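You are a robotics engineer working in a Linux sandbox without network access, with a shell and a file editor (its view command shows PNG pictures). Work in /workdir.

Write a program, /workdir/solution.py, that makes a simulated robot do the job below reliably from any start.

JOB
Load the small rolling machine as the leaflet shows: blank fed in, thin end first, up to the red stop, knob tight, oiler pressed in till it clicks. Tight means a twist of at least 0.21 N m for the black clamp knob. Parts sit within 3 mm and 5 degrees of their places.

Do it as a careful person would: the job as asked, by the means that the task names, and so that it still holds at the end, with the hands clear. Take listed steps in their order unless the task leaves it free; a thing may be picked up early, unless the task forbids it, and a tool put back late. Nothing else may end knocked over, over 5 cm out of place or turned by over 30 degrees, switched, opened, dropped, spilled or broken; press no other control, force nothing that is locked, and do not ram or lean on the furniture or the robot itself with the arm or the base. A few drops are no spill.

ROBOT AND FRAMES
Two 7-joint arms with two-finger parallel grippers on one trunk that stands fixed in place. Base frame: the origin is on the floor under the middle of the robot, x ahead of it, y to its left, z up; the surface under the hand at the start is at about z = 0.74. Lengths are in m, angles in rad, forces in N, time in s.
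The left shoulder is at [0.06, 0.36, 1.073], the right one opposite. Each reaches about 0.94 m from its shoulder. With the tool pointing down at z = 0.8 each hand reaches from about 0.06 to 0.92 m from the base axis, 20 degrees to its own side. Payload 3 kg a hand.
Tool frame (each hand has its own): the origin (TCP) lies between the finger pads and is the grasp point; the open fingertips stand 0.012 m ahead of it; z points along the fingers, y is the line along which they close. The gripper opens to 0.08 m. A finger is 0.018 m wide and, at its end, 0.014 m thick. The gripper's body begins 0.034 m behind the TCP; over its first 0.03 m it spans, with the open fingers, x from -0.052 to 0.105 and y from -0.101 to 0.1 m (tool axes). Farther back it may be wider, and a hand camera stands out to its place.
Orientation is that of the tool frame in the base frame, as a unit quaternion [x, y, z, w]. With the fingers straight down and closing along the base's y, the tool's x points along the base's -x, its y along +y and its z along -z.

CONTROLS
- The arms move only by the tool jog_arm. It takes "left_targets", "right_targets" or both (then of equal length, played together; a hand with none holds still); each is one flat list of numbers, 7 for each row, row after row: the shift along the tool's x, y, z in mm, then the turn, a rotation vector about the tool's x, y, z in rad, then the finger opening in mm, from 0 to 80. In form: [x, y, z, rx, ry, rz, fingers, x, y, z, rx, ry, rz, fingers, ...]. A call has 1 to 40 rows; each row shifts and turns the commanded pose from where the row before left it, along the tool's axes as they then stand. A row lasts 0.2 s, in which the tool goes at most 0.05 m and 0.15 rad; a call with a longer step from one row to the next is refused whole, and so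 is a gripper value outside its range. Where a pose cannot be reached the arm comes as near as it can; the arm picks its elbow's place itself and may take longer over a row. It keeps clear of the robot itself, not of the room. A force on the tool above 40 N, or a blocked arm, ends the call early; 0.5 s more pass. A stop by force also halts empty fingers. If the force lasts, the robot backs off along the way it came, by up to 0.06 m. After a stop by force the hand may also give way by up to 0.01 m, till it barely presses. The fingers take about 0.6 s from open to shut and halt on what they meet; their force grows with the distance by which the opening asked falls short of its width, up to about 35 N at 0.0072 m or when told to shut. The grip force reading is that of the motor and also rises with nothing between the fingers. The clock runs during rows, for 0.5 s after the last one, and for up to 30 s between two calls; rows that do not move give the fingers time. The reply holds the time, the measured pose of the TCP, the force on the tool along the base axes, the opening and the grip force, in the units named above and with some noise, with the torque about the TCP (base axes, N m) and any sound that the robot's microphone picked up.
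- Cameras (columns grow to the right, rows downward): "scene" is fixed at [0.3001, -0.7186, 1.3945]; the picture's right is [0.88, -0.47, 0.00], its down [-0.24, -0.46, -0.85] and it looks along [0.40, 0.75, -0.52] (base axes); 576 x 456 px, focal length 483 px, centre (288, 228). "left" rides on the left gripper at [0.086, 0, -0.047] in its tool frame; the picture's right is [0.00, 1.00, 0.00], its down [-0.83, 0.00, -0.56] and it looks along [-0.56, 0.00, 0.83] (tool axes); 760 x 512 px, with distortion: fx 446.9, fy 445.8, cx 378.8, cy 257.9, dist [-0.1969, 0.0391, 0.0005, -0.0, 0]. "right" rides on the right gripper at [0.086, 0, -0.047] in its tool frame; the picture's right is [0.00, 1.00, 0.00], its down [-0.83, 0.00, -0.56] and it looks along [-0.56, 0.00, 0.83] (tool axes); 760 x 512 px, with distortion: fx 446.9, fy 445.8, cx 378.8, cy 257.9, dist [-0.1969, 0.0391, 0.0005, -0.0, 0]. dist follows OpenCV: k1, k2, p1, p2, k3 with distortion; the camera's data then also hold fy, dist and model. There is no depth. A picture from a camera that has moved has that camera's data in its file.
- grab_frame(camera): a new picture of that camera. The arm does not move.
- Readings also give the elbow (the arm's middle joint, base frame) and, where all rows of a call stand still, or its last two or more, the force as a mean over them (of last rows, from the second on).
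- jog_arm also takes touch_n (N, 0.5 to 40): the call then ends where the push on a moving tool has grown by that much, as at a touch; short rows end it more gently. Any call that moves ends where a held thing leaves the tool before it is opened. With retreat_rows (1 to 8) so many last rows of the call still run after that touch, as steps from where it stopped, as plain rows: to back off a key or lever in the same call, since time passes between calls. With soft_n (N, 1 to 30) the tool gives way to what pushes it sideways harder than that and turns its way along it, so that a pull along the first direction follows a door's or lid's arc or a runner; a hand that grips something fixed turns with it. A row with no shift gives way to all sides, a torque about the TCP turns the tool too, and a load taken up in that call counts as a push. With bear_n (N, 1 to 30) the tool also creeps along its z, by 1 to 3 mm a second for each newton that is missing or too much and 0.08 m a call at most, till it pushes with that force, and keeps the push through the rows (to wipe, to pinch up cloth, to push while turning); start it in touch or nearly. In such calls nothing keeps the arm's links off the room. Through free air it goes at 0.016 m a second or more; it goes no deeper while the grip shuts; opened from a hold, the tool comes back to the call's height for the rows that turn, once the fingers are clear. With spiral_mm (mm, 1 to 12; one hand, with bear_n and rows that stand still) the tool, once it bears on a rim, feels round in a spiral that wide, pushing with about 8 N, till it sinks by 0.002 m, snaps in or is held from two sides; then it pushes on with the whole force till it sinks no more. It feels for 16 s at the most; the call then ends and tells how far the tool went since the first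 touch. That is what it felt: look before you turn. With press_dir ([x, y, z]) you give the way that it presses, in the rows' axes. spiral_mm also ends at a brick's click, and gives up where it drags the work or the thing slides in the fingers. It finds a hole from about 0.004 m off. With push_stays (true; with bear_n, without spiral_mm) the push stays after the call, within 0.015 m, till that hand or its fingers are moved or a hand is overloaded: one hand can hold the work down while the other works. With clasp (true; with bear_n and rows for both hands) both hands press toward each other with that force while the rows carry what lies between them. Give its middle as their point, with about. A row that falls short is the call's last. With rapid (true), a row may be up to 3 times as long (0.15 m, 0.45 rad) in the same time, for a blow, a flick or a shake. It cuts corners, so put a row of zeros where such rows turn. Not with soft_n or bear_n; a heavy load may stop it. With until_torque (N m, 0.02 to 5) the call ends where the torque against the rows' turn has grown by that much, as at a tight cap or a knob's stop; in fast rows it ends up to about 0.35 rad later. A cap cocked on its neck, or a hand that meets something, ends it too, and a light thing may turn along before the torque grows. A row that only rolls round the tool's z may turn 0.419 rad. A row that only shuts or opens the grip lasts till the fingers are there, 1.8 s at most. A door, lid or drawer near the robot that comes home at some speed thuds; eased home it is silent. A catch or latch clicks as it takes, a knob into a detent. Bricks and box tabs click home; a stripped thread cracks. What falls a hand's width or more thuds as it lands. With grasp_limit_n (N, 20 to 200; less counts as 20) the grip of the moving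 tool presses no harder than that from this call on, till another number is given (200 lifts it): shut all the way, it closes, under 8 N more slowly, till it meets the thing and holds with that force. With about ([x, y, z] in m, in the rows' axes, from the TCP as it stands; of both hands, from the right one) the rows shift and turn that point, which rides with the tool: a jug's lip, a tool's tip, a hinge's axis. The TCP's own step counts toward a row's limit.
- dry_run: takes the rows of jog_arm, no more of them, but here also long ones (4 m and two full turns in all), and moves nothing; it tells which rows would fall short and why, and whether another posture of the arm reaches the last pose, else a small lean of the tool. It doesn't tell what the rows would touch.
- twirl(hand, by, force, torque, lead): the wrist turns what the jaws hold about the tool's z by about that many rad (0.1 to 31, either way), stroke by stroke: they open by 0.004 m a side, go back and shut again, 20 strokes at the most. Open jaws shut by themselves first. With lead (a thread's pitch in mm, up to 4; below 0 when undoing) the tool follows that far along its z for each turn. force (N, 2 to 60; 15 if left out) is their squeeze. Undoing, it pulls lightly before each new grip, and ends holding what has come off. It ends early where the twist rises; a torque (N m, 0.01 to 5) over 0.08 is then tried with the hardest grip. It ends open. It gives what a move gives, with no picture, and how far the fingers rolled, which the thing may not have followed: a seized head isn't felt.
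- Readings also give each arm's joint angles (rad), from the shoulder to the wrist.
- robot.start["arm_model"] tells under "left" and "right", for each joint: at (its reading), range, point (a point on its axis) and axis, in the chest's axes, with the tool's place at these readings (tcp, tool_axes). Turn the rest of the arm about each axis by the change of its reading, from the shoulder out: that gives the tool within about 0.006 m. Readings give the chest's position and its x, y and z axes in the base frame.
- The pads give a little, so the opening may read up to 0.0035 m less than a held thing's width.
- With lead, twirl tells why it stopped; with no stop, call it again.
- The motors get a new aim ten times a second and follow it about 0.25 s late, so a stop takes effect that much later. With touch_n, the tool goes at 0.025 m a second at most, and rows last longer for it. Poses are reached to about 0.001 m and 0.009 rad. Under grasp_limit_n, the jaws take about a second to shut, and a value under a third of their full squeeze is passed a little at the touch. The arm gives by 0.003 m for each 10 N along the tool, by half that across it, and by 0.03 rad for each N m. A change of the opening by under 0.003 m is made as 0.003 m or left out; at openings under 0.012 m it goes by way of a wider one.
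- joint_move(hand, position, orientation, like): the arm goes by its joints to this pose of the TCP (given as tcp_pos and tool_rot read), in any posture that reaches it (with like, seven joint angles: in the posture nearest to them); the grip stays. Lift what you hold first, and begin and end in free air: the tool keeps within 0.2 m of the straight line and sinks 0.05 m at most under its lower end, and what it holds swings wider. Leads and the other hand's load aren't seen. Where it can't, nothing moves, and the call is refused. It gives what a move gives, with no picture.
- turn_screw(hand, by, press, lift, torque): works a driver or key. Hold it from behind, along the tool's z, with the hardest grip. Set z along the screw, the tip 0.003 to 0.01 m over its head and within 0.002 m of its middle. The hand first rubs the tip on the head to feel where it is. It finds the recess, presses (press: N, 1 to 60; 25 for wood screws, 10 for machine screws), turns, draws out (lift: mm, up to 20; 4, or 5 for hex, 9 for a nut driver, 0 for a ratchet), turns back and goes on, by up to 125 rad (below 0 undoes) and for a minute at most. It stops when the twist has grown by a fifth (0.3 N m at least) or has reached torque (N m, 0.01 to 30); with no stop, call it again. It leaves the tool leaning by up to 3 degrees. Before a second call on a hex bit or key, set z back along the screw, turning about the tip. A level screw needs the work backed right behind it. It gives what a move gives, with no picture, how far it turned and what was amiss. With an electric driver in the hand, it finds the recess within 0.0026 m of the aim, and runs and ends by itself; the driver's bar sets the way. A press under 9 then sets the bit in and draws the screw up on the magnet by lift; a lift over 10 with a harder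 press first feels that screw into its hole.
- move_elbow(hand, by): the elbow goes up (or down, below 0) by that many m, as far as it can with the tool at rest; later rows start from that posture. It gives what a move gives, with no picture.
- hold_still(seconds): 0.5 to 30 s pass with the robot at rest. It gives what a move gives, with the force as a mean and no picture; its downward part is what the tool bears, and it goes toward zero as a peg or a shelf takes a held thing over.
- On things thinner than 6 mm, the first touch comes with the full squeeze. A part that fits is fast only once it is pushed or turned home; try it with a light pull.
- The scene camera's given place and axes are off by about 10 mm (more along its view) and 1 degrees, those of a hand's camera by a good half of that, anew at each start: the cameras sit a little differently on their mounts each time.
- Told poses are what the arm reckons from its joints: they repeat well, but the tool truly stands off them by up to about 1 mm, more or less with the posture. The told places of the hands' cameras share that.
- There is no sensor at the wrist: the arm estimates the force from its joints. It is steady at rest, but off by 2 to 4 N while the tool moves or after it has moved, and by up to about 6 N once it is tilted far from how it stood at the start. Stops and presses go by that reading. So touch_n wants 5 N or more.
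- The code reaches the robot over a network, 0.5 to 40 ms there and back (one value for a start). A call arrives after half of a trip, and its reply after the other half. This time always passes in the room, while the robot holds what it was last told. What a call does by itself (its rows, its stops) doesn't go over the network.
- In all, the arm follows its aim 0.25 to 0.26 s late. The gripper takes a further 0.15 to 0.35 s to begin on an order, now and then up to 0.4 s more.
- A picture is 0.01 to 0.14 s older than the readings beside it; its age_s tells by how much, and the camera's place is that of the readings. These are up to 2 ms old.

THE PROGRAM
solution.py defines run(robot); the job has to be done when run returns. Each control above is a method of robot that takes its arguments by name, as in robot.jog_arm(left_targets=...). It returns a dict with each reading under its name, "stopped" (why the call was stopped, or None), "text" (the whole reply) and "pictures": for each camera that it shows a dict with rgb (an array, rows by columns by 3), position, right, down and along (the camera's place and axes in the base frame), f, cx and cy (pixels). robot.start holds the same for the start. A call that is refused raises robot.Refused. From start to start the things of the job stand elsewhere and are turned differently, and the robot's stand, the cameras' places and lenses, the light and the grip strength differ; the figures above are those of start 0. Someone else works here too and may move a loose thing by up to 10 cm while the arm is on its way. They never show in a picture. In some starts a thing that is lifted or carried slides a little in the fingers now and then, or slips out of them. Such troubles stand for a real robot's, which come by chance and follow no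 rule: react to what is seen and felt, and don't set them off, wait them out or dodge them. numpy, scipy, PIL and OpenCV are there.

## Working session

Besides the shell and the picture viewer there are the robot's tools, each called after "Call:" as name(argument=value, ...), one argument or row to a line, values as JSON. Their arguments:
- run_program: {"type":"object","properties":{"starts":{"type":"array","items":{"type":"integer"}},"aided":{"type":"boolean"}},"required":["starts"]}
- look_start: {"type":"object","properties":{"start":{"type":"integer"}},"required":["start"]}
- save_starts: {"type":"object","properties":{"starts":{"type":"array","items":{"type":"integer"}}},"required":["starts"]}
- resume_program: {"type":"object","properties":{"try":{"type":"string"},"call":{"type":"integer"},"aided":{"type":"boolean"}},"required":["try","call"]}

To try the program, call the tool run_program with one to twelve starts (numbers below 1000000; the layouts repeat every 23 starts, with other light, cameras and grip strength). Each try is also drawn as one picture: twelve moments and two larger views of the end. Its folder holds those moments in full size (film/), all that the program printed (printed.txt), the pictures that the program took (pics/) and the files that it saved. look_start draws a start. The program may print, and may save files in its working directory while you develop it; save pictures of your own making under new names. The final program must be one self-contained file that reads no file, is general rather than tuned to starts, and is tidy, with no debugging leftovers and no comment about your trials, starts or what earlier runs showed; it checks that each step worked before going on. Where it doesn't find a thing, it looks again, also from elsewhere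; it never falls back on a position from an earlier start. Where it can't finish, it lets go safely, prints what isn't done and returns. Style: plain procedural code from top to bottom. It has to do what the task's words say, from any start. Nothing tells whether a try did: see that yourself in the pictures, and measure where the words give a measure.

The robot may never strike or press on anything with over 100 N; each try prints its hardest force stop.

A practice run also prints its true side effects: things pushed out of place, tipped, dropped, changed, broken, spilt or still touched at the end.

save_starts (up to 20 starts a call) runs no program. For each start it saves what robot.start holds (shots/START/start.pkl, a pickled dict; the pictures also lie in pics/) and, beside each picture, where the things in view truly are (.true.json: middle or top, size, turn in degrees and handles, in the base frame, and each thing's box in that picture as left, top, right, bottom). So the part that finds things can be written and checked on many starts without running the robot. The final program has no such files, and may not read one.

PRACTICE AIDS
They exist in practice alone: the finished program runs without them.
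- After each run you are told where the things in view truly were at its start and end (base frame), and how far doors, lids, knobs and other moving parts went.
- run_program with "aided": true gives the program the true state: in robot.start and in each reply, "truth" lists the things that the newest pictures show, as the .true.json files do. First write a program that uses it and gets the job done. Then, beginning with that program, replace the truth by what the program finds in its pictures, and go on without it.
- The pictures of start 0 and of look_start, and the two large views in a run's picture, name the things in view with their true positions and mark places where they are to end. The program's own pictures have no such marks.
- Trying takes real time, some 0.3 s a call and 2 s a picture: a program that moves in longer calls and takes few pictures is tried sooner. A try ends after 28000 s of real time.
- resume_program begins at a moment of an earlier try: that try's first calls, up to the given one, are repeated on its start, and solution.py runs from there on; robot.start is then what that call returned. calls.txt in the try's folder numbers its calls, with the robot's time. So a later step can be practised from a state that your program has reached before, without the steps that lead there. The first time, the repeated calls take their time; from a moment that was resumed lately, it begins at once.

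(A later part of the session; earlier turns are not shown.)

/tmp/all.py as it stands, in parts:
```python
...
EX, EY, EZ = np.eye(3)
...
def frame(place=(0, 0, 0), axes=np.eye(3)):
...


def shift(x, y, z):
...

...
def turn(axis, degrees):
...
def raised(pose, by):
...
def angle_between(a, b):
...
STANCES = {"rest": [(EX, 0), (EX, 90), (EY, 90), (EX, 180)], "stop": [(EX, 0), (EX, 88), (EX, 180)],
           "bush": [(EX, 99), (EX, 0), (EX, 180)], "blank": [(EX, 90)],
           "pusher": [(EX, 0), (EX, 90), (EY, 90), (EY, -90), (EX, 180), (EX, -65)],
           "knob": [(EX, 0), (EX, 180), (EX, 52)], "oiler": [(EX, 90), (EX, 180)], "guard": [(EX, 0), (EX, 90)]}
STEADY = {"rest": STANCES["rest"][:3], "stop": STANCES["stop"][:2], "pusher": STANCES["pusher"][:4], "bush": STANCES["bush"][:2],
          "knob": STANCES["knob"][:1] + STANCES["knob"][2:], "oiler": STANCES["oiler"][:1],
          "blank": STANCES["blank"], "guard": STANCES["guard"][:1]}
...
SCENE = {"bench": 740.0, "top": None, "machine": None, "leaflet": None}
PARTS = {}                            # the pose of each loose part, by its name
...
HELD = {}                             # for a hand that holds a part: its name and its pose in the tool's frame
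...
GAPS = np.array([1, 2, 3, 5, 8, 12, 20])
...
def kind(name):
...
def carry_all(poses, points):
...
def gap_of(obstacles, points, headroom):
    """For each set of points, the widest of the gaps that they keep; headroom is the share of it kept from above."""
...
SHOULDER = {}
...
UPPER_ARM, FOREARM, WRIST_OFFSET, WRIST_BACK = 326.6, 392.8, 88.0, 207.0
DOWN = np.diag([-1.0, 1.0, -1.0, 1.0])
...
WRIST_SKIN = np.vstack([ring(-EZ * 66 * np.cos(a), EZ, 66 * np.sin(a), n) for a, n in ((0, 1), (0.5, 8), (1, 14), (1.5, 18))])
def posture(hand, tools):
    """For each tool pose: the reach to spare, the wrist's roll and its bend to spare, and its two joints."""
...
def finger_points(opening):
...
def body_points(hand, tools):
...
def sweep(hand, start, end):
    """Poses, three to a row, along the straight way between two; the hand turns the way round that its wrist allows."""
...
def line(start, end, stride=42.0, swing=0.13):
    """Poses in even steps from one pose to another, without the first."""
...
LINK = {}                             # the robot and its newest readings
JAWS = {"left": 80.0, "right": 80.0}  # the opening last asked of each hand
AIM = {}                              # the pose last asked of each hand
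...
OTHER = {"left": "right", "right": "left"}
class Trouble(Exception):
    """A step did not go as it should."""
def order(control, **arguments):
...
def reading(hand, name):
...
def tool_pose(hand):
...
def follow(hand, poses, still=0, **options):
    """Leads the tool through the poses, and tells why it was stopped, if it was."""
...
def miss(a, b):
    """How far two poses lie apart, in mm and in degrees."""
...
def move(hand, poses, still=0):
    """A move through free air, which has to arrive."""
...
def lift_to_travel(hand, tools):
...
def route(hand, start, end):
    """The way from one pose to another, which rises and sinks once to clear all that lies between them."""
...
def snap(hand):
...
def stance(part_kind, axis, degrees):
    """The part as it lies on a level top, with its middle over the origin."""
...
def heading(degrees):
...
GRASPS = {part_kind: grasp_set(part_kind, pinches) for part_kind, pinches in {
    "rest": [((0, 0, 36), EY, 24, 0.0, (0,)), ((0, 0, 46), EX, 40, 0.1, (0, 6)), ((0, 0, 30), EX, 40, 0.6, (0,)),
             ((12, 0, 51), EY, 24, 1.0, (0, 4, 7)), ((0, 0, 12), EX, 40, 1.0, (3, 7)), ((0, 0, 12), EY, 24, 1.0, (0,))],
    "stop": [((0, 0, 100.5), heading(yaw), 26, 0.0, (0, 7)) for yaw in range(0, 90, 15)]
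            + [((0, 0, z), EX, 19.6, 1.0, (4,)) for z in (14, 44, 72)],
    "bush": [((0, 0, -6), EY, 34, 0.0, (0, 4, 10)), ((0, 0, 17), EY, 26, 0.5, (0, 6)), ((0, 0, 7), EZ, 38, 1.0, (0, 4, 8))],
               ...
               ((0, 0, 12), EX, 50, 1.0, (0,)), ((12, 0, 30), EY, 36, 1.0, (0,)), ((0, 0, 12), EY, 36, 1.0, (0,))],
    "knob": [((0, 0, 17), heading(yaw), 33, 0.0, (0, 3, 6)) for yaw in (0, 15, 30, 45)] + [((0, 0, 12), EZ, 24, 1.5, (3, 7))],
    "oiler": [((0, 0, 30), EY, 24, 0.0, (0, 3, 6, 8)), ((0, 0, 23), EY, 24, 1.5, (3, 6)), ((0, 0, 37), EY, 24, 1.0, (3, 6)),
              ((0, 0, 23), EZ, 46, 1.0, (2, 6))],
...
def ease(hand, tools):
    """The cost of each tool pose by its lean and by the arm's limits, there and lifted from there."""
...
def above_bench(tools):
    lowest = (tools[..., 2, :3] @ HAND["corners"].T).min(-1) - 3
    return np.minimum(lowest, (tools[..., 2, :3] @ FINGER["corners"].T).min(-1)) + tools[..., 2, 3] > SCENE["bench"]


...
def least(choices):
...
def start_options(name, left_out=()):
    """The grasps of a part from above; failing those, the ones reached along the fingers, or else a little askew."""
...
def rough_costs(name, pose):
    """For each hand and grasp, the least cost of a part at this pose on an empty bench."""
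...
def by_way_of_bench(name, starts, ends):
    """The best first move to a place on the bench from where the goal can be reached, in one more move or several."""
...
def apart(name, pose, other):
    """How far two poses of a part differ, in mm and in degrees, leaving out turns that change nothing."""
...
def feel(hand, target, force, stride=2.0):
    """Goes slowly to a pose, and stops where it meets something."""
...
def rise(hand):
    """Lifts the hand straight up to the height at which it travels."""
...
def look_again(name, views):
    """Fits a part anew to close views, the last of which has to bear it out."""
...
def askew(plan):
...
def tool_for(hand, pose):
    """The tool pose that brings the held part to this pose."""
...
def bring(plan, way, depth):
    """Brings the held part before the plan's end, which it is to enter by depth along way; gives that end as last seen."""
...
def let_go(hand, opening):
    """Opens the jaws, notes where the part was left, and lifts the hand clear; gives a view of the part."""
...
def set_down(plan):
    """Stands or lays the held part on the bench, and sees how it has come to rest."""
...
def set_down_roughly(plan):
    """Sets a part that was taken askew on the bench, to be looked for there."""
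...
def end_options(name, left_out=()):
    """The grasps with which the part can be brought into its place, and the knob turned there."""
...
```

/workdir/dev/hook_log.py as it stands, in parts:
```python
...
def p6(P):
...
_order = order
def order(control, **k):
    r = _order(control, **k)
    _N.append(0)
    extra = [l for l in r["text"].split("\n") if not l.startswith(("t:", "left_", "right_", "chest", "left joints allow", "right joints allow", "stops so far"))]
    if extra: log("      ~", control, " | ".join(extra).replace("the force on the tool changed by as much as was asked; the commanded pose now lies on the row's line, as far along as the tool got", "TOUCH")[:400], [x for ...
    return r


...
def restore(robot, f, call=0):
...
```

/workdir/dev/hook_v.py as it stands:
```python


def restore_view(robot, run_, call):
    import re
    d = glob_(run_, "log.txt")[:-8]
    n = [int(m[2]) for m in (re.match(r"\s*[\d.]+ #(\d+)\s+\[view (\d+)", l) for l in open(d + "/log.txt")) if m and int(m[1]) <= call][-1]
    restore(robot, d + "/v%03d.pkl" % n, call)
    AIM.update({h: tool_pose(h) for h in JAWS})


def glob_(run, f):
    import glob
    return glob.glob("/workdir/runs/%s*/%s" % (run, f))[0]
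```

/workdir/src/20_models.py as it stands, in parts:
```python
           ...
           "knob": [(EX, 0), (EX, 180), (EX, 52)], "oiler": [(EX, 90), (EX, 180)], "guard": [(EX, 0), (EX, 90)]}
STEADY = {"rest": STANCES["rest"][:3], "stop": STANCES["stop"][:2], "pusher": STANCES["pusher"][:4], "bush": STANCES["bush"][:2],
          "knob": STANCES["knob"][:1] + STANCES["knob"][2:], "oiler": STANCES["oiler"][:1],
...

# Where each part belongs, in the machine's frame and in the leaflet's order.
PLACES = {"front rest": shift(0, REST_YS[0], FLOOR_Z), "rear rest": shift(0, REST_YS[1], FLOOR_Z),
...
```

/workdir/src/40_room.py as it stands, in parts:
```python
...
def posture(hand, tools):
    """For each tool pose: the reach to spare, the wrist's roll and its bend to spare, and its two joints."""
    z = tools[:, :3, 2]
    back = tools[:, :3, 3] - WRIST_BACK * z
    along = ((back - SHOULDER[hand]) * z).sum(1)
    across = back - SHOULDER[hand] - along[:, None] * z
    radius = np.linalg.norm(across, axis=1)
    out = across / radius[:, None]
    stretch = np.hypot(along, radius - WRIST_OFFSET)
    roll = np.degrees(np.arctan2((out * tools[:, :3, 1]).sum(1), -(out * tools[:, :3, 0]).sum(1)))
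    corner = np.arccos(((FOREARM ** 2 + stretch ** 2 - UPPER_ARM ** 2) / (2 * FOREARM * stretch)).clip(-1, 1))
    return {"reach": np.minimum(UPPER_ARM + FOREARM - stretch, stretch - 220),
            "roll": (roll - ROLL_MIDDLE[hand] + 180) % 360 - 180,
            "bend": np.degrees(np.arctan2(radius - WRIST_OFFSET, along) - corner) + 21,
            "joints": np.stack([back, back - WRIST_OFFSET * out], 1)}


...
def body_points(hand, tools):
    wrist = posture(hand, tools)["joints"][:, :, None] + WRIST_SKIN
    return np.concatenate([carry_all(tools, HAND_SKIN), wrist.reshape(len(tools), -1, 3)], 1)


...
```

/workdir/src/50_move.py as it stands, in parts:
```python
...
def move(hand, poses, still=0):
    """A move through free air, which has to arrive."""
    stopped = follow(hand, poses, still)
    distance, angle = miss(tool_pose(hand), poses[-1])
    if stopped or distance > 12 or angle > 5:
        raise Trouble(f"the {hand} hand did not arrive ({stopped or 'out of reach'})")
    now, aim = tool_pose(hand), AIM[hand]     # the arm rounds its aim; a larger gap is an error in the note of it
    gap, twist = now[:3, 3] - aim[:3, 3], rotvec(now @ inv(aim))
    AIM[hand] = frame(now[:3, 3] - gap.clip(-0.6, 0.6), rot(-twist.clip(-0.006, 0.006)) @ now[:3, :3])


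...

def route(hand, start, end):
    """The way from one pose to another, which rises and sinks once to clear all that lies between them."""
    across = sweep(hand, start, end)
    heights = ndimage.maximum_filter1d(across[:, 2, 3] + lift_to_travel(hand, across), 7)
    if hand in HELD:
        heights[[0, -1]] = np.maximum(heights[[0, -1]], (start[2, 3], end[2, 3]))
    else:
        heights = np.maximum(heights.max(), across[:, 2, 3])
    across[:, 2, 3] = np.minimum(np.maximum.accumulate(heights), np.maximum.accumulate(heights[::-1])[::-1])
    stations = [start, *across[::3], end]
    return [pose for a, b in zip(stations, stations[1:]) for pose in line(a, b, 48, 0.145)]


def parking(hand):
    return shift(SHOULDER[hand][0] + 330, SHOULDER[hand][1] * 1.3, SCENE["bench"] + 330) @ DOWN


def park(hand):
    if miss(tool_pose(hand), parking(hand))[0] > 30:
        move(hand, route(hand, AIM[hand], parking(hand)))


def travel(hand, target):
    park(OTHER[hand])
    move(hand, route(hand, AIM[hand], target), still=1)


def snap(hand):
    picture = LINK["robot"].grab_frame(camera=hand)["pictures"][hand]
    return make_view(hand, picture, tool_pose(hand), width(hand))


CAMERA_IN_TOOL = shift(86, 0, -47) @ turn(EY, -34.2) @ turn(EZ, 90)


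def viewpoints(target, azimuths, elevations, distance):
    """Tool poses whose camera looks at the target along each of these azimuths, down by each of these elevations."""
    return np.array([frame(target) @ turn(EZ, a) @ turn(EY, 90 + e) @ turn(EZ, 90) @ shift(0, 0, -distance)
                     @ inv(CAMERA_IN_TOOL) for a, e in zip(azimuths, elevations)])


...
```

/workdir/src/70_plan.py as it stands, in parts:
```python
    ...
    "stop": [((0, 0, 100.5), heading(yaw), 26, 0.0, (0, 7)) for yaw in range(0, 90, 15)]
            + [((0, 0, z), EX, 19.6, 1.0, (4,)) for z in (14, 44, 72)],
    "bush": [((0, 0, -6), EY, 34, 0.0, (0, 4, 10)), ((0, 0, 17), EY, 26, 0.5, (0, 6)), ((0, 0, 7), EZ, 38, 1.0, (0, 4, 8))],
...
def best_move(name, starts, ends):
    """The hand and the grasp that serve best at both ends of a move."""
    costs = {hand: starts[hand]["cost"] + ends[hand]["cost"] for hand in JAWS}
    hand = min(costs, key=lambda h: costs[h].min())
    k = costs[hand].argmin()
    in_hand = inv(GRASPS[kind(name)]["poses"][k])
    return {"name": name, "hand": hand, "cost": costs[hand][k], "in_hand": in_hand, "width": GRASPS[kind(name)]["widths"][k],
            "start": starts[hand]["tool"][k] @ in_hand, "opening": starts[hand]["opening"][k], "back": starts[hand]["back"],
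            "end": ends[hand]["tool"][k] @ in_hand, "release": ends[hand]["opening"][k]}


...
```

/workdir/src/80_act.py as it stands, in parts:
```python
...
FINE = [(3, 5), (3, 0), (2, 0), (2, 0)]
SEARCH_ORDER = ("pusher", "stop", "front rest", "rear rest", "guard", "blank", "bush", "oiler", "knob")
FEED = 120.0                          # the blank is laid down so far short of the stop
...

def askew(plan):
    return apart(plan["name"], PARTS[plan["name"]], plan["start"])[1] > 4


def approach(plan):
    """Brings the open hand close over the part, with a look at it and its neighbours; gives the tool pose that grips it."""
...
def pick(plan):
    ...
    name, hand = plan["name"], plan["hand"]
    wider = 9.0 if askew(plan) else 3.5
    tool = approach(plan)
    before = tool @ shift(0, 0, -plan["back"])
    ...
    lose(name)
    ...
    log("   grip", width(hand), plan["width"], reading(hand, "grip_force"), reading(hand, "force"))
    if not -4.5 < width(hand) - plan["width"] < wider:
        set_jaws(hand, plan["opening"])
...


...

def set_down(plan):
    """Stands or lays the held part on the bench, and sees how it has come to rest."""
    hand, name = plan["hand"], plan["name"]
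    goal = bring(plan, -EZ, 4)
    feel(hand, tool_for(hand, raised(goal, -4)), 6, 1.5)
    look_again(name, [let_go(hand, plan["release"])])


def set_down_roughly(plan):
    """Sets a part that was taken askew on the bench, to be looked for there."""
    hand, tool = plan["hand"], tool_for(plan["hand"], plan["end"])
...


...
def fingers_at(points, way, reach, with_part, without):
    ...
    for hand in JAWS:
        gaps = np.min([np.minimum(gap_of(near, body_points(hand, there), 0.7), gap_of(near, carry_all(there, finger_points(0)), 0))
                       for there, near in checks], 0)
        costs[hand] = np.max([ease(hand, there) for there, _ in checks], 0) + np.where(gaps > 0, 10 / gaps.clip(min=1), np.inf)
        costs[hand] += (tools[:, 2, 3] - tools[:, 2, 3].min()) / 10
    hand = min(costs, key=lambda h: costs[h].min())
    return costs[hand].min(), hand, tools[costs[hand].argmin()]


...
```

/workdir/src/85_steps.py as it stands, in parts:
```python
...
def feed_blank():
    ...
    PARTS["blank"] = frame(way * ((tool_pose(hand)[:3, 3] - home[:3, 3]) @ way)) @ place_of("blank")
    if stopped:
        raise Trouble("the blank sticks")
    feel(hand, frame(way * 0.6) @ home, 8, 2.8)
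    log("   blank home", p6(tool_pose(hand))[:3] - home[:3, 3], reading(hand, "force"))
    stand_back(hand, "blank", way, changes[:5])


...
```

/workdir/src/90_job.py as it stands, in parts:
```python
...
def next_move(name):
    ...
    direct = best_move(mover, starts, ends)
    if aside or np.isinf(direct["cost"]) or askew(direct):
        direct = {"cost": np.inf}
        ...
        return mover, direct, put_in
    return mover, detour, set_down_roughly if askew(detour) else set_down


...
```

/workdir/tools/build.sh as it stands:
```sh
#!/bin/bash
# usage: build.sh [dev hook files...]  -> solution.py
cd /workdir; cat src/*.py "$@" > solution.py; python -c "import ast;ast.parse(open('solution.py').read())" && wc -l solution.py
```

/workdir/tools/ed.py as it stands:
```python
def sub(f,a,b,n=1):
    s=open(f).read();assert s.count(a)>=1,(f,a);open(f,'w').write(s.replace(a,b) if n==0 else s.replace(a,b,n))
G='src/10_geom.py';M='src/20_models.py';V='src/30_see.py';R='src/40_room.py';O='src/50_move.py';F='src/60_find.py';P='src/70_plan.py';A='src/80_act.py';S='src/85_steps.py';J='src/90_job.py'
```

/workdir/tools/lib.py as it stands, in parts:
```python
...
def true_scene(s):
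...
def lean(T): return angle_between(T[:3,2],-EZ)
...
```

```bash
cd /workdir && python - <<'E'
exec(open('tools/ed.py').read())
sub(A,'''        gaps = np.min([np.minimum(gap_of(near, body_points(hand, there), 0.7), gap_of(near, carry_all(there, finger_points(0)), 0))
                       for there, near in checks], 0)
        costs[hand] = np.max([ease(hand, there) for there, _ in checks], 0) + np.where(gaps > 0, 10 / gaps.clip(min=1), np.inf)
        costs[hand] += (tools[:, 2, 3] - tools[:, 2, 3].min()) / 10
''','''        cost = np.max([ease(hand, there) for there, _ in checks], 0) + (tools[:, 2, 3] - tools[:, 2, 3].min()) / 10
        gaps = np.where(np.isfinite(cost), GAPS[-1], 0)
        for there, near in checks:
            there = there[gaps > 0]
            gaps[gaps > 0] = np.min([gaps[gaps > 0], gap_of(near, body_points(hand, there), 0.7),
                                     gap_of(near, carry_all(there, finger_points(0)), 0)], 0)
        costs[hand] = cost + np.where(gaps > 0, 10 / gaps.clip(min=1), np.inf)
''')
sub(R,"wrist.reshape(len(tools), -1, 3)","wrist.reshape(len(tools), 2 * len(WRIST_SKIN), 3)")
s=open(M).read()
a=s.index('STEADY = ');b=s.index('# Where each part belongs')
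s=s[:a]+'''STEADY = {**STANCES, "pusher": STANCES["pusher"][:5], "oiler": STANCES["oiler"][:1]}      # those in which it may be put down

'''+s[b:]
open(M,'w').write(s)
E
(timeout 540 python -u tools/test_plan.py 1 > /tmp/p1.txt 2>&1 &) ; timeout 540 python -u tools/test_plan.py 2 > /tmp/p2.txt 2>&1; sleep 20; cat /tmp/p1.txt /tmp/p2.txt | sed 's/set_down/sd/g; s/ lean / /g; s/ tilt / t/g; s/front rest/rest/g' | cut -c1-250
```

```text
rest 0 0 L18 [-182. -158.]  put_in(rest l 7.7 30>30 t0) 3s
rest 0 90 L21 [-169.  154.]  sd(rest l 19.0 30>60 t0) 3s put_in(rest r 7.5 30>30 t0) 3s
rest 1 90 L9 [ 128. -371.]  sd(guard r 16.0 0>0 t0) 5s put_in(rest r 10.3 30>60 t0) 6s
rest 0 180 L4 [ -18. -385.]  nudge(rest,[10. 11.  0.],lean 40) 25s nudge(rest,[13.  7.  0.],lean 36) 20s sd_roughly(rest r 44.5 20>20 t180) 11s sd(rest l 25.5 60>30 t90) 7s put_in(rest l 12.6 30>60 t0) 4s
stop 0 0 L18 [-171. -175.]  put_in(stop l 5.8 10>10 t0) 3s
stop 0 88 L7 [  64. -175.]  !!the stop can neither be taken nor pushed
stop 0 180 L0 [126.  55.]  !!the stop can neither be taken nor pushed
bush 0 99 L3 [ 127. -229.]  sd(bush r 12.8 31>29 t99) 10s put_in(bush r 5.9 10>10 t90) 13s
bush 0 0 L3 [-121.  199.]  nudge(bush,[ 0. 75.  0.],lean 30) 17s nudge(bush,[15. -3.  0.],lean 0) 19s nudge(bush,[15.  0.  0.],lean 15) 21s nudge(bush,[15.  3.  0.],lean 5) 21s nudge(bush,[15.  3.  0.],lean 5) 20s nudge(bush,[15. -3.  0.],lean 5) 22s
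bush 0 180 L18 [-182. -372.]  put_in(bush r 13.6 60>36 t90) 22s
blank 0 90 L6 [-152. -151.]  put_in(blank r 5.7 0>0 t90) 5s
pusher 0 0 L4 [  90. -218.]  !!the pusher can neither be taken nor pushed
pusher 0 90 L21 [-200. -311.]  sd(pusher r 24.6 0>0 t90) 5s sd(pusher r 11.9 50>40 t0) 3s put_in(pusher r 4.7 20>20 t0) 2s
pusher 1 90 L3 [-192.  211.]  nudge(pusher,[38. 32.  0.],lean 10) 12s sd_roughly(pusher l 53.4 50>40 t180) 8s sd(pusher l 29.0 40>50 t90) 5s sd(pusher l 12.2 50>40 t0) 2s put_in(pusher r 3.7 10>10 t0) 1s
pusher 1 -90 L7 [-205. -236.]  sd(pusher r 14.4 40>50 t0) 2s put_in(pusher r 5.7 10>10 t0) 1s
pusher 0 180 L7 [-232. -173.]  sd(pusher r 29.6 40>50 t90) 2s sd(pusher r 13.5 50>40 t0) 2s put_in(pusher r 6.2 10>10 t0) 1s
pusher 0 -65 L1 [-197. -389.]  put_in(pusher r 6.2 35>30 t0) 1s
knob 0 0 L0 [  39. -324.]  put_in(knob r 4.8 20>20 t0) 15s
knob 0 180 L16 [ -51. -378.]  nudge(knob,[ 5. 14.  0.],lean 0) 16s nudge(knob,[-13.  -8.   0.],lean 0) 14s nudge(knob,[ -3. -15.   0.],lean 5) 13s nudge(knob,[ 5. 14.  0.],lean 0) 14s nudge(knob,[ -0. -15.   0.],lean 0) 10s nudge(knob,[-11. -10.   0.
knob 0 52 L3 [-203.  100.]  put_in(knob r 4.5 22>30 t0) 10s
oiler 0 90 L4 [ 119. -304.]  !!the oiler can neither be taken nor pushed
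oiler 0 180 L7 [-194. -114.]  sd(oiler r 19.7 60>30 t90) 11s put_in(oiler r 7.1 40>50 t0) 5s
guard 0 0 L21 [-221. -299.]  put_in(guard l 8.9 20>20 t0) 2s
guard 0 90 L16 [-139. -317.]  sd(guard r 34.8 0>0 t90) 3s sd(guard r 20.4 30>60 t0) 3s put_in(guard r 9.1 30>30 t0) 2s
rest 0 0 L3 [-210. -235.]  put_in(rest r 7.5 30>30 t0) 5s
rest 0 90 L9 [ 129. -127.]  !!the rest can neither be taken nor pushed
rest 1 90 L6 [-171. -323.]  put_in(rest r 12.9 40>50 t0) 7s
rest 0 180 L4 [ -13. -332.]  sd(rest r 41.4 10>10 t180) 16s sd(rest l 25.5 60>30 t90) 9s put_in(rest l 12.6 30>60 t0) 5s
stop 0 0 L3 [-194. -130.]  put_in(stop r 2.8 10>10 t0) 2s
stop 0 88 L3 [-229. -166.]  sd(stop r 10.0 28>60 t0) 2s put_in(stop r 2.9 0>0 t0) 3s
stop 0 180 L0 [-228. -311.]  nudge(stop,[50.  0.  0.],lean 22) 11s nudge(stop,[10. 11.  0.],lean 44) 15s nudge(stop,[ 8. 13.  0.],lean 40) 17s nudge(stop,[ 3. 15.  0.],lean 32) 16s nudge(stop,[-3. 15.  0.],lean 28) 20s nudge(stop,[  5. -14.   0.],lea
bush 0 99 L3 [-206. -281.]  put_in(bush r 4.1 11>20 t90) 9s
bush 0 0 L7 [-207. -289.]  nudge(bush,[  0. 130.   0.],lean 10) 13s nudge(bush,[ 0. 15.  0.],lean 0) 13s nudge(bush,[64. 77.  0.],lean 0) 11s nudge(bush,[-7. 13.  0.],lean 0) 14s nudge(bush,[ 11. -10.   0.],lean 0) 13s nudge(bush,[-11.  10.   0.],lea
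bush 0 180 L6 [  56. -368.]  put_in(bush r 11.7 40>50 t90) 19s
blank 0 90 L3 [126. 178.]  sd(guard r 5.4 10>10 t0) 5s !!the blank can neither be taken nor pushed
pusher 0 0 L0 [-138.  -33.]  put_in(pusher r 5.6 10>10 t0) 1s
pusher 0 90 L18 [-233. -320.]  sd(pusher r 17.8 40>50 t0) 2s put_in(pusher r 9.9 20>20 t0) 2s
pusher 1 90 L9 [-229. -327.]  nudge(pusher,[  9. -49.   0.],lean 0) 12s nudge(pusher,[  3. -15.   0.],lean 0) 16s nudge(pusher,[  3. -15.   0.],lean 0) 13s nudge(pusher,[14. -5.  0.],lean 5) 16s nudge(pusher,[ -8. -13.   0.],lean 0) 12s nudge(pusher,
pusher 1 -90 L7 [-159. -353.]  sd(pusher r 25.5 0>0 t90) 2s sd(pusher r 13.1 50>40 t0) 2s put_in(pusher r 5.7 10>10 t0) 1s
pusher 0 180 L0 [  76. -378.]  sd(pusher r 46.1 10>10 t180) 7s sd(pusher l 30.2 60>30 t90) 5s sd(pusher r 11.2 40>50 t0) 2s put_in(pusher r 3.3 0>0 t0) 1s
pusher 0 -65 L18 [-242.  -58.]  sd(pusher r 15.9 35>30 t0) 3s put_in(pusher r 10.0 20>20 t0) 2s
knob 0 0 L9 [-183. -289.]  put_in(knob r 4.4 20>20 t0) 9s
knob 0 180 L16 [ 74. -90.]  !!the knob can neither be taken nor pushed
knob 0 52 L6 [133.  35.]  !!the knob can neither be taken nor pushed
oiler 0 90 L4 [-147. -373.]  sd(oiler r 13.8 14>10 t90) 4s put_in(oiler l 8.0 40>50 t0) 4s
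oiler 0 180 L1 [-145. -297.]  sd(oiler r 19.6 60>30 t90) 9s put_in(oiler r 6.7 40>50 t0) 6s
guard 0 0 L18 [-211. -202.]  put_in(guard l 5.5 10>10 t0) 2s
guard 0 90 L9 [-120. -362.]  sd(guard l 19.7 33>60 t0) 2s put_in(guard l 5.0 10>10 t0) 2s
```

```bash
cd /workdir && python - <<'E'
exec(open('tools/ed.py').read())
sub(P,'''FINGER["corners"].T).min(-1)) + tools''','''FINGER["corners"].T).min(-1) - 1) + tools''')
sub(M,'''"knob": [(EX, 0), (EX, 180), (EX, 52)]''','''"knob": [(EX, 0), (EX, 180), (EX, 52), (EX, 90)]''')
sub(P,'''for yaw in (0, 15, 30, 45)] + [((0, 0, 12), EZ, 24, 1.5, (3, 7))],''','''for yaw in (0, 15, 30, 45)]
            + [((0, 0, 12), heading(yaw), 33, 1.5, (7,)) for yaw in (0, 30)] + [((0, 0, 12), EZ, 24, 1.5, (3, 7))],''')
E
cat > /tmp/t2.py <<'E'
exec(open('/workdir/tools/lib.py').read())
def log(*a): print(*a)
for name,lie in (('bush',(EX,0)),('knob',(EX,180)),('stop',(EX,180)),('knob',(EX,90))):
    true_scene(6)
    for n in list(PARTS): del PARTS[n]
    PARTS[name]=shift(600,-380,740)@turn(EZ,20)@stance(name,*lie)
    st=start_options(name);en=end_options(name);print(name,least(st),least(en))
    G=GRASPS[name]
    for l in STEADY[name]:
        r=np.min([rough_costs(name,shift(600,-380,740)@turn(EZ,y)@stance(name,*l)) for y in range(0,360,30)],0)
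        print('   ',l[1],'from start %.1f'%(r+[st[h]['cost'] for h in JAWS]).min(),'to end %.1f'%(r+[en[h]['cost'] for h in JAWS]).min())
    c=st['right']['cost'];print('   start leans',sorted(set(round(lean(st['right']['tool'][k])) for k in range(len(c)) if np.isfinite(c[k]))))
    t=time.time();print(by_way_of_bench(name,st,en)['cost'],time.time()-t)
E
python /tmp/t2.py | tail -40
```

```text
bush 1.4802264235621974 2.883560354246704
    99 from start inf to end 3.2
    0 from start 1.7 to end inf
    180 from start inf to end 5.9
   start leans [0, 10, 20, 30, 40, 50, 60]
inf 0.3257269859313965
knob 2.3309586148424275 1.3595318704599078
    0 from start inf to end 1.4
    180 from start 3.4 to end inf
    52 from start inf to end 2.5
    90 from start inf to end 5.4
   start leans [0, 10, 20, 30, 40, 50]
inf 0.4776954650878906
stop 1.9271676644163305 3.5713540445150804
    0 from start inf to end 7.5
    88 from start inf to end inf
    180 from start 2.6 to end inf
   start leans [0, 10, 20, 30, 40, 50, 60]
inf 0.21560096740722656
knob 1.2393009846773333 1.3595318704599078
    0 from start inf to end 1.4
    180 from start inf to end inf
    52 from start 2.0 to end 2.5
    90 from start 1.2 to end 5.4
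   start leans [0, 10, 20, 30, 40, 50]
   chain 1 1
7.1857876593370404 0.685082197189331
```

```bash
cd /workdir && python - <<'E'
exec(open('tools/ed.py').read())
sub(P,'''EX, 19.6, 1.0, (4,))''','''EX, 19.6, 1.0, (4, 8))''')
s=open(M).read()
a=s.index('STEADY = ');b=s.index('# Where each part belongs')
s=s[:a]+'''
# The ways in which it may be put down: those that are steady, and some from which it tips into a steady one.
PUT_DOWN = {**STANCES, "pusher": STANCES["pusher"][:5], "oiler": STANCES["oiler"][:1],
            "bush": STANCES["bush"] + [(EX, 82)], "knob": STANCES["knob"] + [(EX, 102)]}

'''+s[b:]
open(M,'w').write(s)
sub(P,"STEADY[","PUT_DOWN[")
sub(J,'''    return mover, detour, set_down_roughly if askew(detour) else set_down''','''    return mover, detour, set_down''')
sub(A,'''def set_down(plan):
    """Stands or lays the held part on the bench, and sees how it has come to rest."""
    hand, name = plan["hand"], plan["name"]
    goal = bring(plan, -EZ, 4)
    feel(hand, tool_for(hand, raised(goal, -4)), 6, 1.5)
    look_again(name, [let_go(hand, plan["release"])])
''','''def set_down(plan):
    """Stands or lays the held part on the bench, and sees how it has come to rest."""
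    hand, name = plan["hand"], plan["name"]
    tilt = angle_between(plan["end"][:3, 2], EZ)
    if plan.get("askew") or all(abs(tilt - abs(degrees)) > 1 for _, degrees in STANCES[kind(name)]):
        return set_down_roughly(plan)
    goal = bring(plan, -EZ, 4)
    feel(hand, tool_for(hand, raised(goal, -4)), 6, 1.5)
    look_again(name, [let_go(hand, plan["release"])])
''')
sub(A,'''"""Sets a part that was taken askew on the bench, to be looked for there."""''','''"""Sets a part on the bench that was taken askew or will tip there, to be looked for afterwards."""''')
sub(A,'''def askew(plan):
    return apart(plan["name"], PARTS[plan["name"]], plan["start"])[1] > 4


''','')
sub(A,'''    wider = 9.0 if askew(plan) else 3.5
''','')
sub(A,'''plan["width"] < wider:''','''plan["width"] < (9 if plan["askew"] else 3.5):''')
sub(J,'''or askew(direct):''','''or direct["askew"]:''')
sub(P,'''    return {"name": name, "hand": hand, "cost": costs[hand][k], "in_hand": in_hand, "width": GRASPS[kind(name)]["widths"][k],
            "start": starts[hand]["tool"][k] @ in_hand, "opening": starts[hand]["opening"][k], "back": starts[hand]["back"],
            "end": ends[hand]["tool"][k] @ in_hand, "release": ends[hand]["opening"][k]}''','''    start = starts[hand]["tool"][k] @ in_hand
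    return {"name": name, "hand": hand, "cost": costs[hand][k], "in_hand": in_hand, "width": GRASPS[kind(name)]["widths"][k],
            "start": start, "opening": starts[hand]["opening"][k], "back": starts[hand]["back"],
            "askew": apart(name, PARTS[name], start)[1] > 4,
            "end": ends[hand]["tool"][k] @ in_hand, "release": ends[hand]["opening"][k]}''')
E
grep -n "askew\|STEADY" src/*.py; sed -i 's/STEADY/PUT_DOWN/' /tmp/t2.py; python /tmp/t2.py | tail -40
```

```text
src/70_plan.py:124:    """The grasps of a part from above; failing those, the ones reached along the fingers, or else a little askew."""
src/70_plan.py:149:            "askew": apart(name, PARTS[name], start)[1] > 4,
src/80_act.py:189:    if not -4.5 < width(hand) - plan["width"] < (9 if plan["askew"] else 3.5):
src/80_act.py:325:    if plan.get("askew") or all(abs(tilt - abs(degrees)) > 1 for _, degrees in STANCES[kind(name)]):
src/80_act.py:333:    """Sets a part on the bench that was taken askew or will tip there, to be looked for afterwards."""
src/90_job.py:67:    if aside or np.isinf(direct["cost"]) or direct["askew"]:
bush 1.4802264235621974 2.883560354246704
    99 from start inf to end 3.2
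    0 from start 1.7 to end inf
    180 from start inf to end 5.9
    82 from start 5.0 to end 3.7
   start leans [0, 10, 20, 30, 40, 50, 60]
   chain 1 1
11.85895486070658 1.5416271686553955
knob 2.3309586148424275 1.3595318704599078
    0 from start inf to end 1.4
    180 from start 3.4 to end inf
    52 from start inf to end 2.5
    90 from start inf to end 5.4
    102 from start 6.5 to end 6.7
   start leans [0, 10, 20, 30, 40, 50]
   chain 1 1
17.434181954015973 0.8836386203765869
stop 1.9271676644163305 3.5713540445150804
    0 from start inf to end 7.5
    88 from start 6.5 to end inf
    180 from start 2.6 to end inf
   start leans [0, 10, 20, 30, 40, 50, 60]
   chain 2 2
30.00184888149336 0.8257431983947754
knob 1.2393009846773333 1.3595318704599078
    0 from start inf to end 1.4
    180 from start inf to end inf
    52 from start 2.0 to end 2.5
    90 from start 1.2 to end 5.4
    102 from start 1.3 to end 6.7
   start leans [0, 10, 20, 30, 40, 50]
   chain 1 1
7.1857876593370404 0.9523460865020752
```

```bash
cd /workdir && grep -l "out of reach\|fall short\|fell short" runs/0[123]*/log.txt; grep -h "out of reach" runs/0[23]*/log.txt | sed 's/  */ /g' | cut -c1-330 | head -12; grep -h TROUBLE runs/02[5-9]*/log.txt runs/030*/log.txt | sed 's/.*TROUBLE//' | sort | uniq -c | sort -rn
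```

```text
runs/010_start6/log.txt
runs/012_start6/log.txt
runs/014_start6/log.txt
runs/028_start17/log.txt
runs/030_start25/log.txt
runs/030_start33/log.txt
runs/030_start41/log.txt
 750.5 #374 ~ jog_arm left hand out of reach, approached as far as the arm can: row 7 (row 7: joint 1 at its end (1 is at the shoulder); short by 0.004 m and 0.017 rad) ['left hand out of reach, approached as far as the arm can']
 801.1 #404 ~ jog_arm left hand out of reach, approached as far as the arm can: row 7 (row 7: joint 1 at its end (1 is at the shoulder); short by 0.004 m and 0.017 rad) ['left hand out of reach, approached as far as the arm can']
 902.3 #464 ~ jog_arm left hand out of reach, approached as far as the arm can: row 7 (row 7: joint 1 at its end (1 is at the shoulder); short by 0.004 m and 0.017 rad) ['left hand out of reach, approached as far as the arm can']
 105.1 #48 ~ jog_arm left hand out of reach, approached as far as the arm can: row 4 (row 4: the arm is stretched; short by 0.02 m and 0.0 rad) ['left hand out of reach, approached as far as the arm can']
 105.1 #48 TROUBLE the left hand did not arrive (out of reach)
 113.2 #51 ~ jog_arm left hand out of reach, approached as far as the arm can: row 1 (row 1: the arm is stretched; short by 0.011 m and 0.0 rad) ['left hand out of reach, approached as far as the arm can']
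 113.2 #51 TROUBLE the left hand did not arrive (out of reach)
 122.9 #54 ~ jog_arm left hand out of reach, approached as far as the arm can: row 2 (row 2: joint 4 at its end (1 is at the shoulder); short by 0.021 m and 0.052 rad) ['left hand out of reach, approached as far as the arm can']
 122.9 #54 TROUBLE the left hand did not arrive (out of reach)
 158.7 #58 ~ jog_arm left hand out of reach, approached as far as the arm can: row 2 (row 2: joint 4 at its end (1 is at the shoulder); short by 0.021 m and 0.052 rad) ['left hand out of reach, approached as far as the arm can']
 158.7 #58 TROUBLE the left hand did not arrive (out of reach)
 162.6 #59 ~ jog_arm left hand out of reach, approached as far as the arm can: row 2 (row 2: joint 4 at its end (1 is at the shoulder); short by 0.039 m and 0.105 rad) ['left hand out of reach, approached as far as the arm can']
     13  the left hand did not arrive (out of reach)
     12  the bush is not where it was left
     12  the bush is not to be seen
      9  the stop is not to be seen
      9  the stop cannot be taken and moved
      9  the right hand did not arrive (out of reach)
      8  the rear rest cannot be taken and moved
      8  the pusher is not to be seen
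      8  the bush cannot be taken and moved
      6  the pusher is no longer where it was
      4  the stop has slipped out of the fingers
      3  the pusher has slipped out of the fingers
      3  the pusher does not go into its place
      2  the rear rest has slipped out of the fingers
      2  the pusher has not got to its place
      1  the stop is no longer where it was
      1  the oiler is no longer where it was
      1  the knob is not where it was left
      1  the guard does not go into its place
      1  the front rest has slipped out of the fingers
      1  the bush lies otherwise than it seemed
      1  the bush has slipped out of the fingers
```

```bash
cd /workdir && tools/lg 030_start33 "===== finish knob" 150 | grep -v "in hand\|machine \[\|off \[\|down None\|grip " | head -60
```

```text
 770.3 #397 ===== finish knob call 397
 770.3 #397 strokes right 29 0
 791.1 #399 watch knob 0.63 [-0.96 -0.06 6.54 -0.12 0.27 -1.34]
 793.9 #401 watch knob 0.75 [-0.6 -0. 7.12 -0.09 0.03 -1.59]
 804.5 #403 stroke 28 False [1.9 4.8 -1.4] [-0.1 0.04 -0.07] 32.300000000000004 21.8
 812.7 #406 watch knob 0.65 [-0.44 -0.01 6.49 -0.08 -0.02 29.75]
 824.4 #408 stroke 28 False [3.3 3.4 0.5] [0.04 0.11 -0.12] 32.300000000000004 21.8
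 832.6 #411 watch knob 0.68 [-0.2 -0.21 5.86 -0.2 -0.23 2.04]
 841.2 #413 stroke 28 False [2.1 4.4 1.3] [-0.01 0.08 -0.08] 32.599999999999994 21.6
 849.5 #416 watch knob 0.60 [-0.26 -0.07 5.04 -0.09 -0.34 -28.16]
 857.1 #418 stroke 28 False [5.8 4.4 0.6] [-0.01 0.04 0.08] 32.599999999999994 22.4
 865.4 #421 watch knob 0.66 [-0.29 -0.04 4.11 -0.04 -0.33 2.53]
 873.6 #423 stroke 28 False [4.1 4.3 1.5] [-0.12 0.03 -0.05] 32.599999999999994 22.0
 882.1 #426 watch knob 0.56 [-0.22 -0.03 3.53 0.05 -0.56 -26.24]
 889.8 #428 stroke 28 False [10.2 4.4 0.2] [-0.1 0.18 -0.09] 32.599999999999994 21.8
 898.0 #431 watch knob 0.59 [0.1 -0.11 2.95 0. -0.73 3.99]
 906.2 #433 stroke 28 False [6.5 2.3 0.9] [0.05 0.13 -0.04] 32.599999999999994 22.6
 914.9 #436 watch knob 0.61 [0.05 -0.01 2.13 0.2 -0.86 -22.87]
 923.9 #438 stroke 28 False [7.1 4.9 -0.1] [-0.2 0.27 -0.05] 32.599999999999994 22.1
 932.1 #441 watch knob 0.63 [-0.17 -0.01 1.28 -0.02 -0.87 7.83]
 937.5 #443 stroke 12 False [0.8 3.1 -0.1] [-0.03 -0.11 -0.1] 32.300000000000004 21.5
 942.1 #446 watch knob 0.63 [0.06 -0.07 1.09 -0.04 -0.83 -19.]
 947.5 #448 stroke 12 False [4.7 3.9 0.2] [0.03 0.13 -0.14] 32.300000000000004 21.5
 952.5 #451 watch knob 0.62 [-0.19 -0.06 0.59 -0.18 -0.91 11.58]
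 957.5 #453 stroke 12 False [8. 7.1 0.] [-0.14 0.29 -0.01] 32.300000000000004 21.4
 963.0 #456 watch knob 0.65 [0.08 0.05 0.45 0.17 -0.95 -17.82]
 968.0 #458 stroke 12 False [2.6 4.4 -0.9] [-0.16 0.07 0.] 32.300000000000004 21.5
 972.8 #461 watch knob 0.57 [-0.28 0.01 0. -0.03 -0.8 14.55]
 976.7 #463 ~ jog_arm stopped in row 6 (right hand): the torque grew by the amount asked; the commanded pose is now the measured one []
 976.7 #463 stroke 12 True [1.7 -0.5 1.6] [-0.26 0.45 -0.23] 32.300000000000004 22.1
 979.7 #466 watch knob 0.59 [-0.22 -0.07 -0.03 0.1 -0.69 -20.73]
 986.0 #468 stroke 12 False [4.8 1.3 0.4] [0.07 0.36 0.23] 32.599999999999994 22.4
 991.1 #471 watch knob 0.65 [-0.23 -0.07 0.05 0.07 -0.59 -24.69]
 994.6 #473 stroke 4 False [2.3 7.2 0.2] [-0.28 0.27 0.26] 32.599999999999994 22.3
 998.0 #476 watch knob 0.61 [-0.35 -0.05 -0.04 0.04 -0.52 -25.44]
 998.0 #476 ===== tight call 476
1000.0 #477 ===== oiler call 477
1000.0 #477 plan oiler via None oiler None direct inf detour 16.7
1031.6 #478 ~ jog_arm right hand out of reach, approached as far as the arm can: row 4 (row 4: the arm is stretched; short by 0.034 m and 0.0 rad) ['r
1031.6 #478 TROUBLE the right hand did not arrive (out of reach)
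1031.6 #478 ===== oiler call 478
1031.6 #478 plan oiler via None oiler None direct inf detour 16.7
1062.5 #479 ~ jog_arm right hand out of reach, approached as far as the arm can: row 1 (row 1: the arm is stretched; short by 0.028 m and 0.0 rad) ['r
1062.5 #479 TROUBLE the right hand did not arrive (out of reach)
1062.5 #479 ===== oiler call 479
1062.5 #479 plan oiler via None oiler None direct inf detour 16.7
1093.3 #480 ~ jog_arm right hand out of reach, approached as far as the arm can: row 1 (row 1: the arm is stretched; short by 0.02 m and 0.0 rad) ['ri
1093.3 #480 TROUBLE the right hand did not arrive (out of reach)
1093.3 #480 ===== oiler call 480
1093.3 #480 push 18.0 [-0.64 0.77 0.] 30 inf
1093.3 #480 push 14.3 [-1. 0. 0.] 15 inf
1093.3 #480 push 14.1 [-0.98 0.17 0.] 15 inf
1093.3 #480 push 14.0 [-0. -1. 0.] 130 6.5
1093.3 #480 push 14.0 [-0.98 -0.17 0.] 15 inf
1093.3 #480 push 13.8 [-0.5 0.87 0.] 30 inf
1093.3 #480 push 13.5 [-0.94 0.34 0.] 15 inf
1093.3 #480 push 13.2 [-0.94 -0.34 0.] 15 inf
1093.3 #480 push 12.5 [-0.34 0.94 0.] 50 inf
1093.3 #480 push 12.4 [-0.87 0.5 0.] 15 inf
1093.3 #480 push 12.0 [-0.87 -0.5 0.] 15 inf
```

```bash
cd /workdir && python - <<'E'
exec(open('tools/ed.py').read())
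s=open(O).read()
a=s.index('def route(');b=s.index('def snap(')
s=s[:a]+'''def route(hand, start, end):
    """The way from one pose to another, which rises and sinks once to clear all that lies between them."""
    across = sweep(hand, start, end)
    for _ in range(3):
        heights = ndimage.maximum_filter1d(across[:, 2, 3] + lift_to_travel(hand, across), 7)
        if hand in HELD:
            heights[[0, -1]] = np.maximum(heights[[0, -1]], (start[2, 3], end[2, 3]))
        else:
            heights = np.maximum(heights.max(), across[:, 2, 3])
        across[:, 2, 3] = np.minimum(np.maximum.accumulate(heights), np.maximum.accumulate(heights[::-1])[::-1])
        too_far = (posture(hand, across)["stretch"] - UPPER_ARM - FOREARM + 3).clip(0)
        if too_far.max() < 1:
            break
        inward = (SHOULDER[hand] - across[:, :3, 3]) * (1, 1, 0)
        across[:, :3, 3] += inward * (too_far / np.linalg.norm(inward, axis=1))[:, None]
    stations = [start, *across[::3], end]
    return [pose for a, b in zip(stations, stations[1:]) for pose in line(a, b, 48, 0.145)]


def unwind(hand):
    """Brings an arm that has come to a joint's end back to an easy posture, high over the bench."""
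    place = np.array([620, SHOULDER[hand][1], SCENE["bench"] + 300])
    follow(hand, route(hand, AIM[hand], frame(place, AIM[hand][:3, :3])))
    if np.linalg.norm(tool_pose(hand)[:3, 3] - place) < 100:
        order("joint_move", hand=hand, position=(place / 1000).tolist(), orientation=[0.0, 1.0, 0.0, 0.0],
              like=[float(angle) for angle in LINK["robot"].start[f"{hand}_joint angles"]])
        AIM[hand] = tool_pose(hand)


def go(hand, target):
    if not follow(hand, route(hand, AIM[hand], target)) and max(miss(tool_pose(hand), target)) > 12:
        unwind(hand)
    move(hand, route(hand, AIM[hand], target) if max(miss(AIM[hand], target)) > 12 else [target])


def park(hand):
    parking = shift(SHOULDER[hand][0] + 330, SHOULDER[hand][1] * 1.3, SCENE["bench"] + 330) @ DOWN
    if miss(tool_pose(hand), parking)[0] > 30:
        go(hand, parking)


def travel(hand, target):
    park(OTHER[hand])
    go(hand, target)


'''+s[b:]
open(O,'w').write(s)
sub(R,'''    return {"reach": np.minimum(UPPER_ARM + FOREARM - stretch, stretch - 220),''','''    return {"stretch": stretch, "reach": np.minimum(UPPER_ARM + FOREARM - stretch, stretch - 220),''')
E
grep -n "parking" src/*.py tools/*.py dev/*.py
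```

```text
src/50_move.py:136:    parking = shift(SHOULDER[hand][0] + 330, SHOULDER[hand][1] * 1.3, SCENE["bench"] + 330) @ DOWN
src/50_move.py:137:    if miss(tool_pose(hand), parking)[0] > 30:
src/50_move.py:138:        go(hand, parking)
```

```bash
cd /workdir && python - <<'E'
exec(open('tools/ed.py').read())
s=open(O).read()
a=s.index('def go(');b=s.index('def park(')
s=s[:a]+'''def go(hand, target):
    try:
        move(hand, route(hand, AIM[hand], target), still=1)
    except OutOfReach:
        log("   UNWIND")
        unwind(hand)
        move(hand, route(hand, AIM[hand], target), still=1)


'''+s[b:]
open(O,'w').write(s)
sub(O,'''    if stopped or distance > 12 or angle > 5:
        raise Trouble(f"the {hand} hand did not arrive ({stopped or 'out of reach'})")
''','''    if stopped:
        raise Trouble(f"the {hand} hand was stopped on its way: {stopped}")
    if distance > 12 or angle > 5:
        raise OutOfReach(f"the {hand} hand cannot get there")
''')
sub(O,'''def order(control''','''class OutOfReach(Trouble):
    """An arm came to one of its limits."""


def order(control''')
E
cat > dev/hook_b.py <<'E'


def run(robot):
    restore(robot, glob_("030_start33", "s476.pkl"), 476)
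    hand = "right"
    for tq in (0.21, 0.25, 0.3):
        r = robot.twirl(hand=hand, by=0.5, force=60, torque=tq)
        print([l for l in r["text"].split("\n") if not l.startswith(("t:", "left_", "right_", "chest"))])
    LINK["reply"] = r
    AIM[hand] = tool_pose(hand); JAWS[hand] = 48.0
    rise(hand)
    park(hand)
    print(p6(tool_pose(hand)))
    unwind(hand)
    print(p6(tool_pose(hand)), reading(hand, "joint angles"), robot.start["right_joint angles"])
E
tools/build.sh dev/hook_log.py dev/hook_v.py dev/hook_b.py
```

```text
2418 solution.py
```

Call:
resume_program(
  try="030_start33",
  call=476,
)

```text
start 33: the program ran to its end; ended at 1051 s after 7 calls; force stops 0; side effects: none; picture: runs/041_start33/film.png
truly, at the start (base frame, m): green vee rest middle [0.556, 0.245, 0.769], turned 8.0 degrees; green vee rest middle [0.561, -0.155, 0.769], turned 173.0 degrees; red depth stop middle [0.637, 0.331, 0.796], turned -115.0 degrees; bronze guide bush middle [0.612, 0.074, 0.756], turned 80.0 degrees; short steel blank middle [0.685, -0.07, 0.766], turned -90.0 degrees; blue pusher block middle [0.625, -0.04, 0.774], turned 63.0 degrees; clear die guard middle [0.82, -0.189, 0.803], turned -103.0 degrees; black clamp knob middle [0.615, -0.207, 0.752], turned -88.0 degrees; brass drip oiler middle [0.729, -0.085, 0.752], turned 165.0 degrees
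truly, at the end (base frame, m): green vee rest middle [0.785, 0.049, 0.785], turned 90.0 degrees; green vee rest middle [0.785, -0.047, 0.785], turned -90.0 degrees; red depth stop middle [0.785, 0.238, 0.812], turned 0.0 degrees; bronze guide bush middle [0.785, 0.137, 0.81], turned -90.0 degrees; short steel blank middle [0.785, 0.078, 0.81], turned -90.0 degrees; blue pusher block middle [0.796, -0.099, 0.79], turned -90.0 degrees; clear die guard middle [0.678, -0.322, 0.803], turned -60.0 degrees; black clamp knob middle [0.808, -0.108, 0.836], turned 6.0 degrees; brass drip oiler middle [0.729, -0.085, 0.752], turned 165.0 degrees
['fingers rolled: 0.017', 'strokes: 2', 'stopped: the twist at the wrist rose to the torque asked for']
['fingers rolled: 0.035', 'strokes: 2', 'stopped: the twist at the wrist rose to the torque asked for']
['fingers rolled: 0.017', 'strokes: 2', 'stopped: the twist at the wrist rose to the torque asked for']
[ 391.6  -469.3  1069.5     0.36 -179.77    0.18]
[ 620.5  -359.9  1040.      0.36 -179.77   -0.  ] [-1.78 -0.65  1.58  2.02  0.7   1.21 -0.49] [0.12, 1.131, 0.393, 0.925, -0.391, 1.143, -2.557]
```

```bash
cd /workdir && tools/lg 030_start33 "===== knob" 150 | grep -v "push " | head -42
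```

```text
 672.4 #353 ===== knob call 353
 672.4 #353 plan knob via None knob right direct 2.9 detour inf
 705.1 #355 again knob 0.55 [615.73 -206.98 740.21 0.01 0. 61.56] [0.69 0.19]
 705.1 #355 review oiler 0.49 [0.9 0.7]
 707.5 #357 again knob 0.59 [615.74 -207.08 740.39 0.02 0.01 61.51] [0.21 0.05]
 711.0 #360 down None [0.14 0.57 0.27 -0.17 -0.17 -0.09] [-1.7 -0.3 2.3]
 713.0 #361 grip 32.599999999999994 33 21.8 [-1.6 -0.3 2.4]
 714.8 #363 in hand knob 0.61 0.71 [0.11 -0.25 -0. 0.02 0. -0.19] [4.03 -0.2 -2.9 0.01 -1.76 0.03]
 721.1 #365 in hand knob 0.24 0.41 [0.19 0.05 0.36 -0. -0. 0.13] [-2.13 1.6 1.57 0. -0.01 0.29]
 721.1 #365 slid knob 0.42 [-1.72 1.59 1.28 -0. -0.11 0.63]
 721.1 #365 machine [-1.28 -1.11 -0.06] [-0.03 0.03 -0.07]
 721.1 #365 off [23.49 0.31]
 725.6 #369 in hand knob 0.55 0.71 [0.42 0.55 -0.15 0.02 0.01 -0.] [1.99 0.72 -1.03 0.01 0.67 0.29]
 725.6 #369 machine [-1.29 -1.04 -0.05] [-0.04 0.04 -0.08]
 725.6 #369 off [2.66 0.63]
 728.1 #371 on stud True [-0.07 -0.27 4.12 0.2 0.04 0.02] [0.8 -0.5 0.8] 21
 732.6 #372 turned [-0.73 0.02 4.01 -0.29 -0.15 -149.74] [-0.8 -0.6 3.4]
 734.1 #373 pull [-1.39 -0.23 7.31 -0.29 -0.15 -149.74] [-0.6 -1.1 -0.9]
 740.1 #375 in hand knob 0.67 0.68 [-0.07 0.09 -0.05 0.01 0. -0.03] [-0.43 0.09 0.26 0. 0.26 -0.07]
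 740.1 #375 machine [-1.27 -1.04 0.02] [-0.04 0.03 -0.08]
 740.1 #375 off [23.23 0.08]
 743.5 #379 in hand knob 0.73 0.73 [-0.16 -0.13 -0.03 0. 0. -0.2] [-0.36 -0.14 0.13 0. 0.09 -0.21]
 743.5 #379 machine [-1.25 -1. 0.02] [-0.05 0.05 -0.09]
 743.5 #379 off [0.5 0.12]
 746.1 #381 on stud True [-0.65 -0.18 4.25 0.02 0.12 0.] [0.5 -0.6 1.1] 21
 750.7 #382 turned [-3.81 -5.78 3.4 -0.8 -1.43 -150.21] [4.2 12.2 -0.2]
 752.2 #383 pull [-3.92 -5.85 3.41 -0.71 -1.56 -150.33] [0.3 1.7 -3.8]
 758.0 #389 watch knob 0.16 [-3.4 3.25 10.44 0.58 0.15 -2.64]
 758.0 #389 TROUBLE the knob is not where it was left
 758.0 #389 ===== knob call 389
 770.3 #397 review oiler 0.41 [0.1 0.2]
 770.3 #397 find knob 0.57 168 [807.81 -107.83 831.45 0.23 0.49 57.28]
 770.3 #397 ===== finish knob call 397
 770.3 #397 strokes right 29 0
 791.1 #399 watch knob 0.63 [-0.96 -0.06 6.54 -0.12 0.27 -1.34]
 793.9 #401 watch knob 0.75 [-0.6 -0. 7.12 -0.09 0.03 -1.59]
 804.5 #403 stroke 28 False [1.9 4.8 -1.4] [-0.1 0.04 -0.07] 32.300000000000004 21.8
 812.7 #406 watch knob 0.65 [-0.44 -0.01 6.49 -0.08 -0.02 29.75]
 824.4 #408 stroke 28 False [3.3 3.4 0.5] [0.04 0.11 -0.12] 32.300000000000004 21.8
 832.6 #411 watch knob 0.68 [-0.2 -0.21 5.86 -0.2 -0.23 2.04]
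 841.2 #413 stroke 28 False [2.1 4.4 1.3] [-0.01 0.08 -0.08] 32.599999999999994 21.6
 849.5 #416 watch knob 0.60 [-0.26 -0.07 5.04 -0.09 -0.34 -28.16]
```

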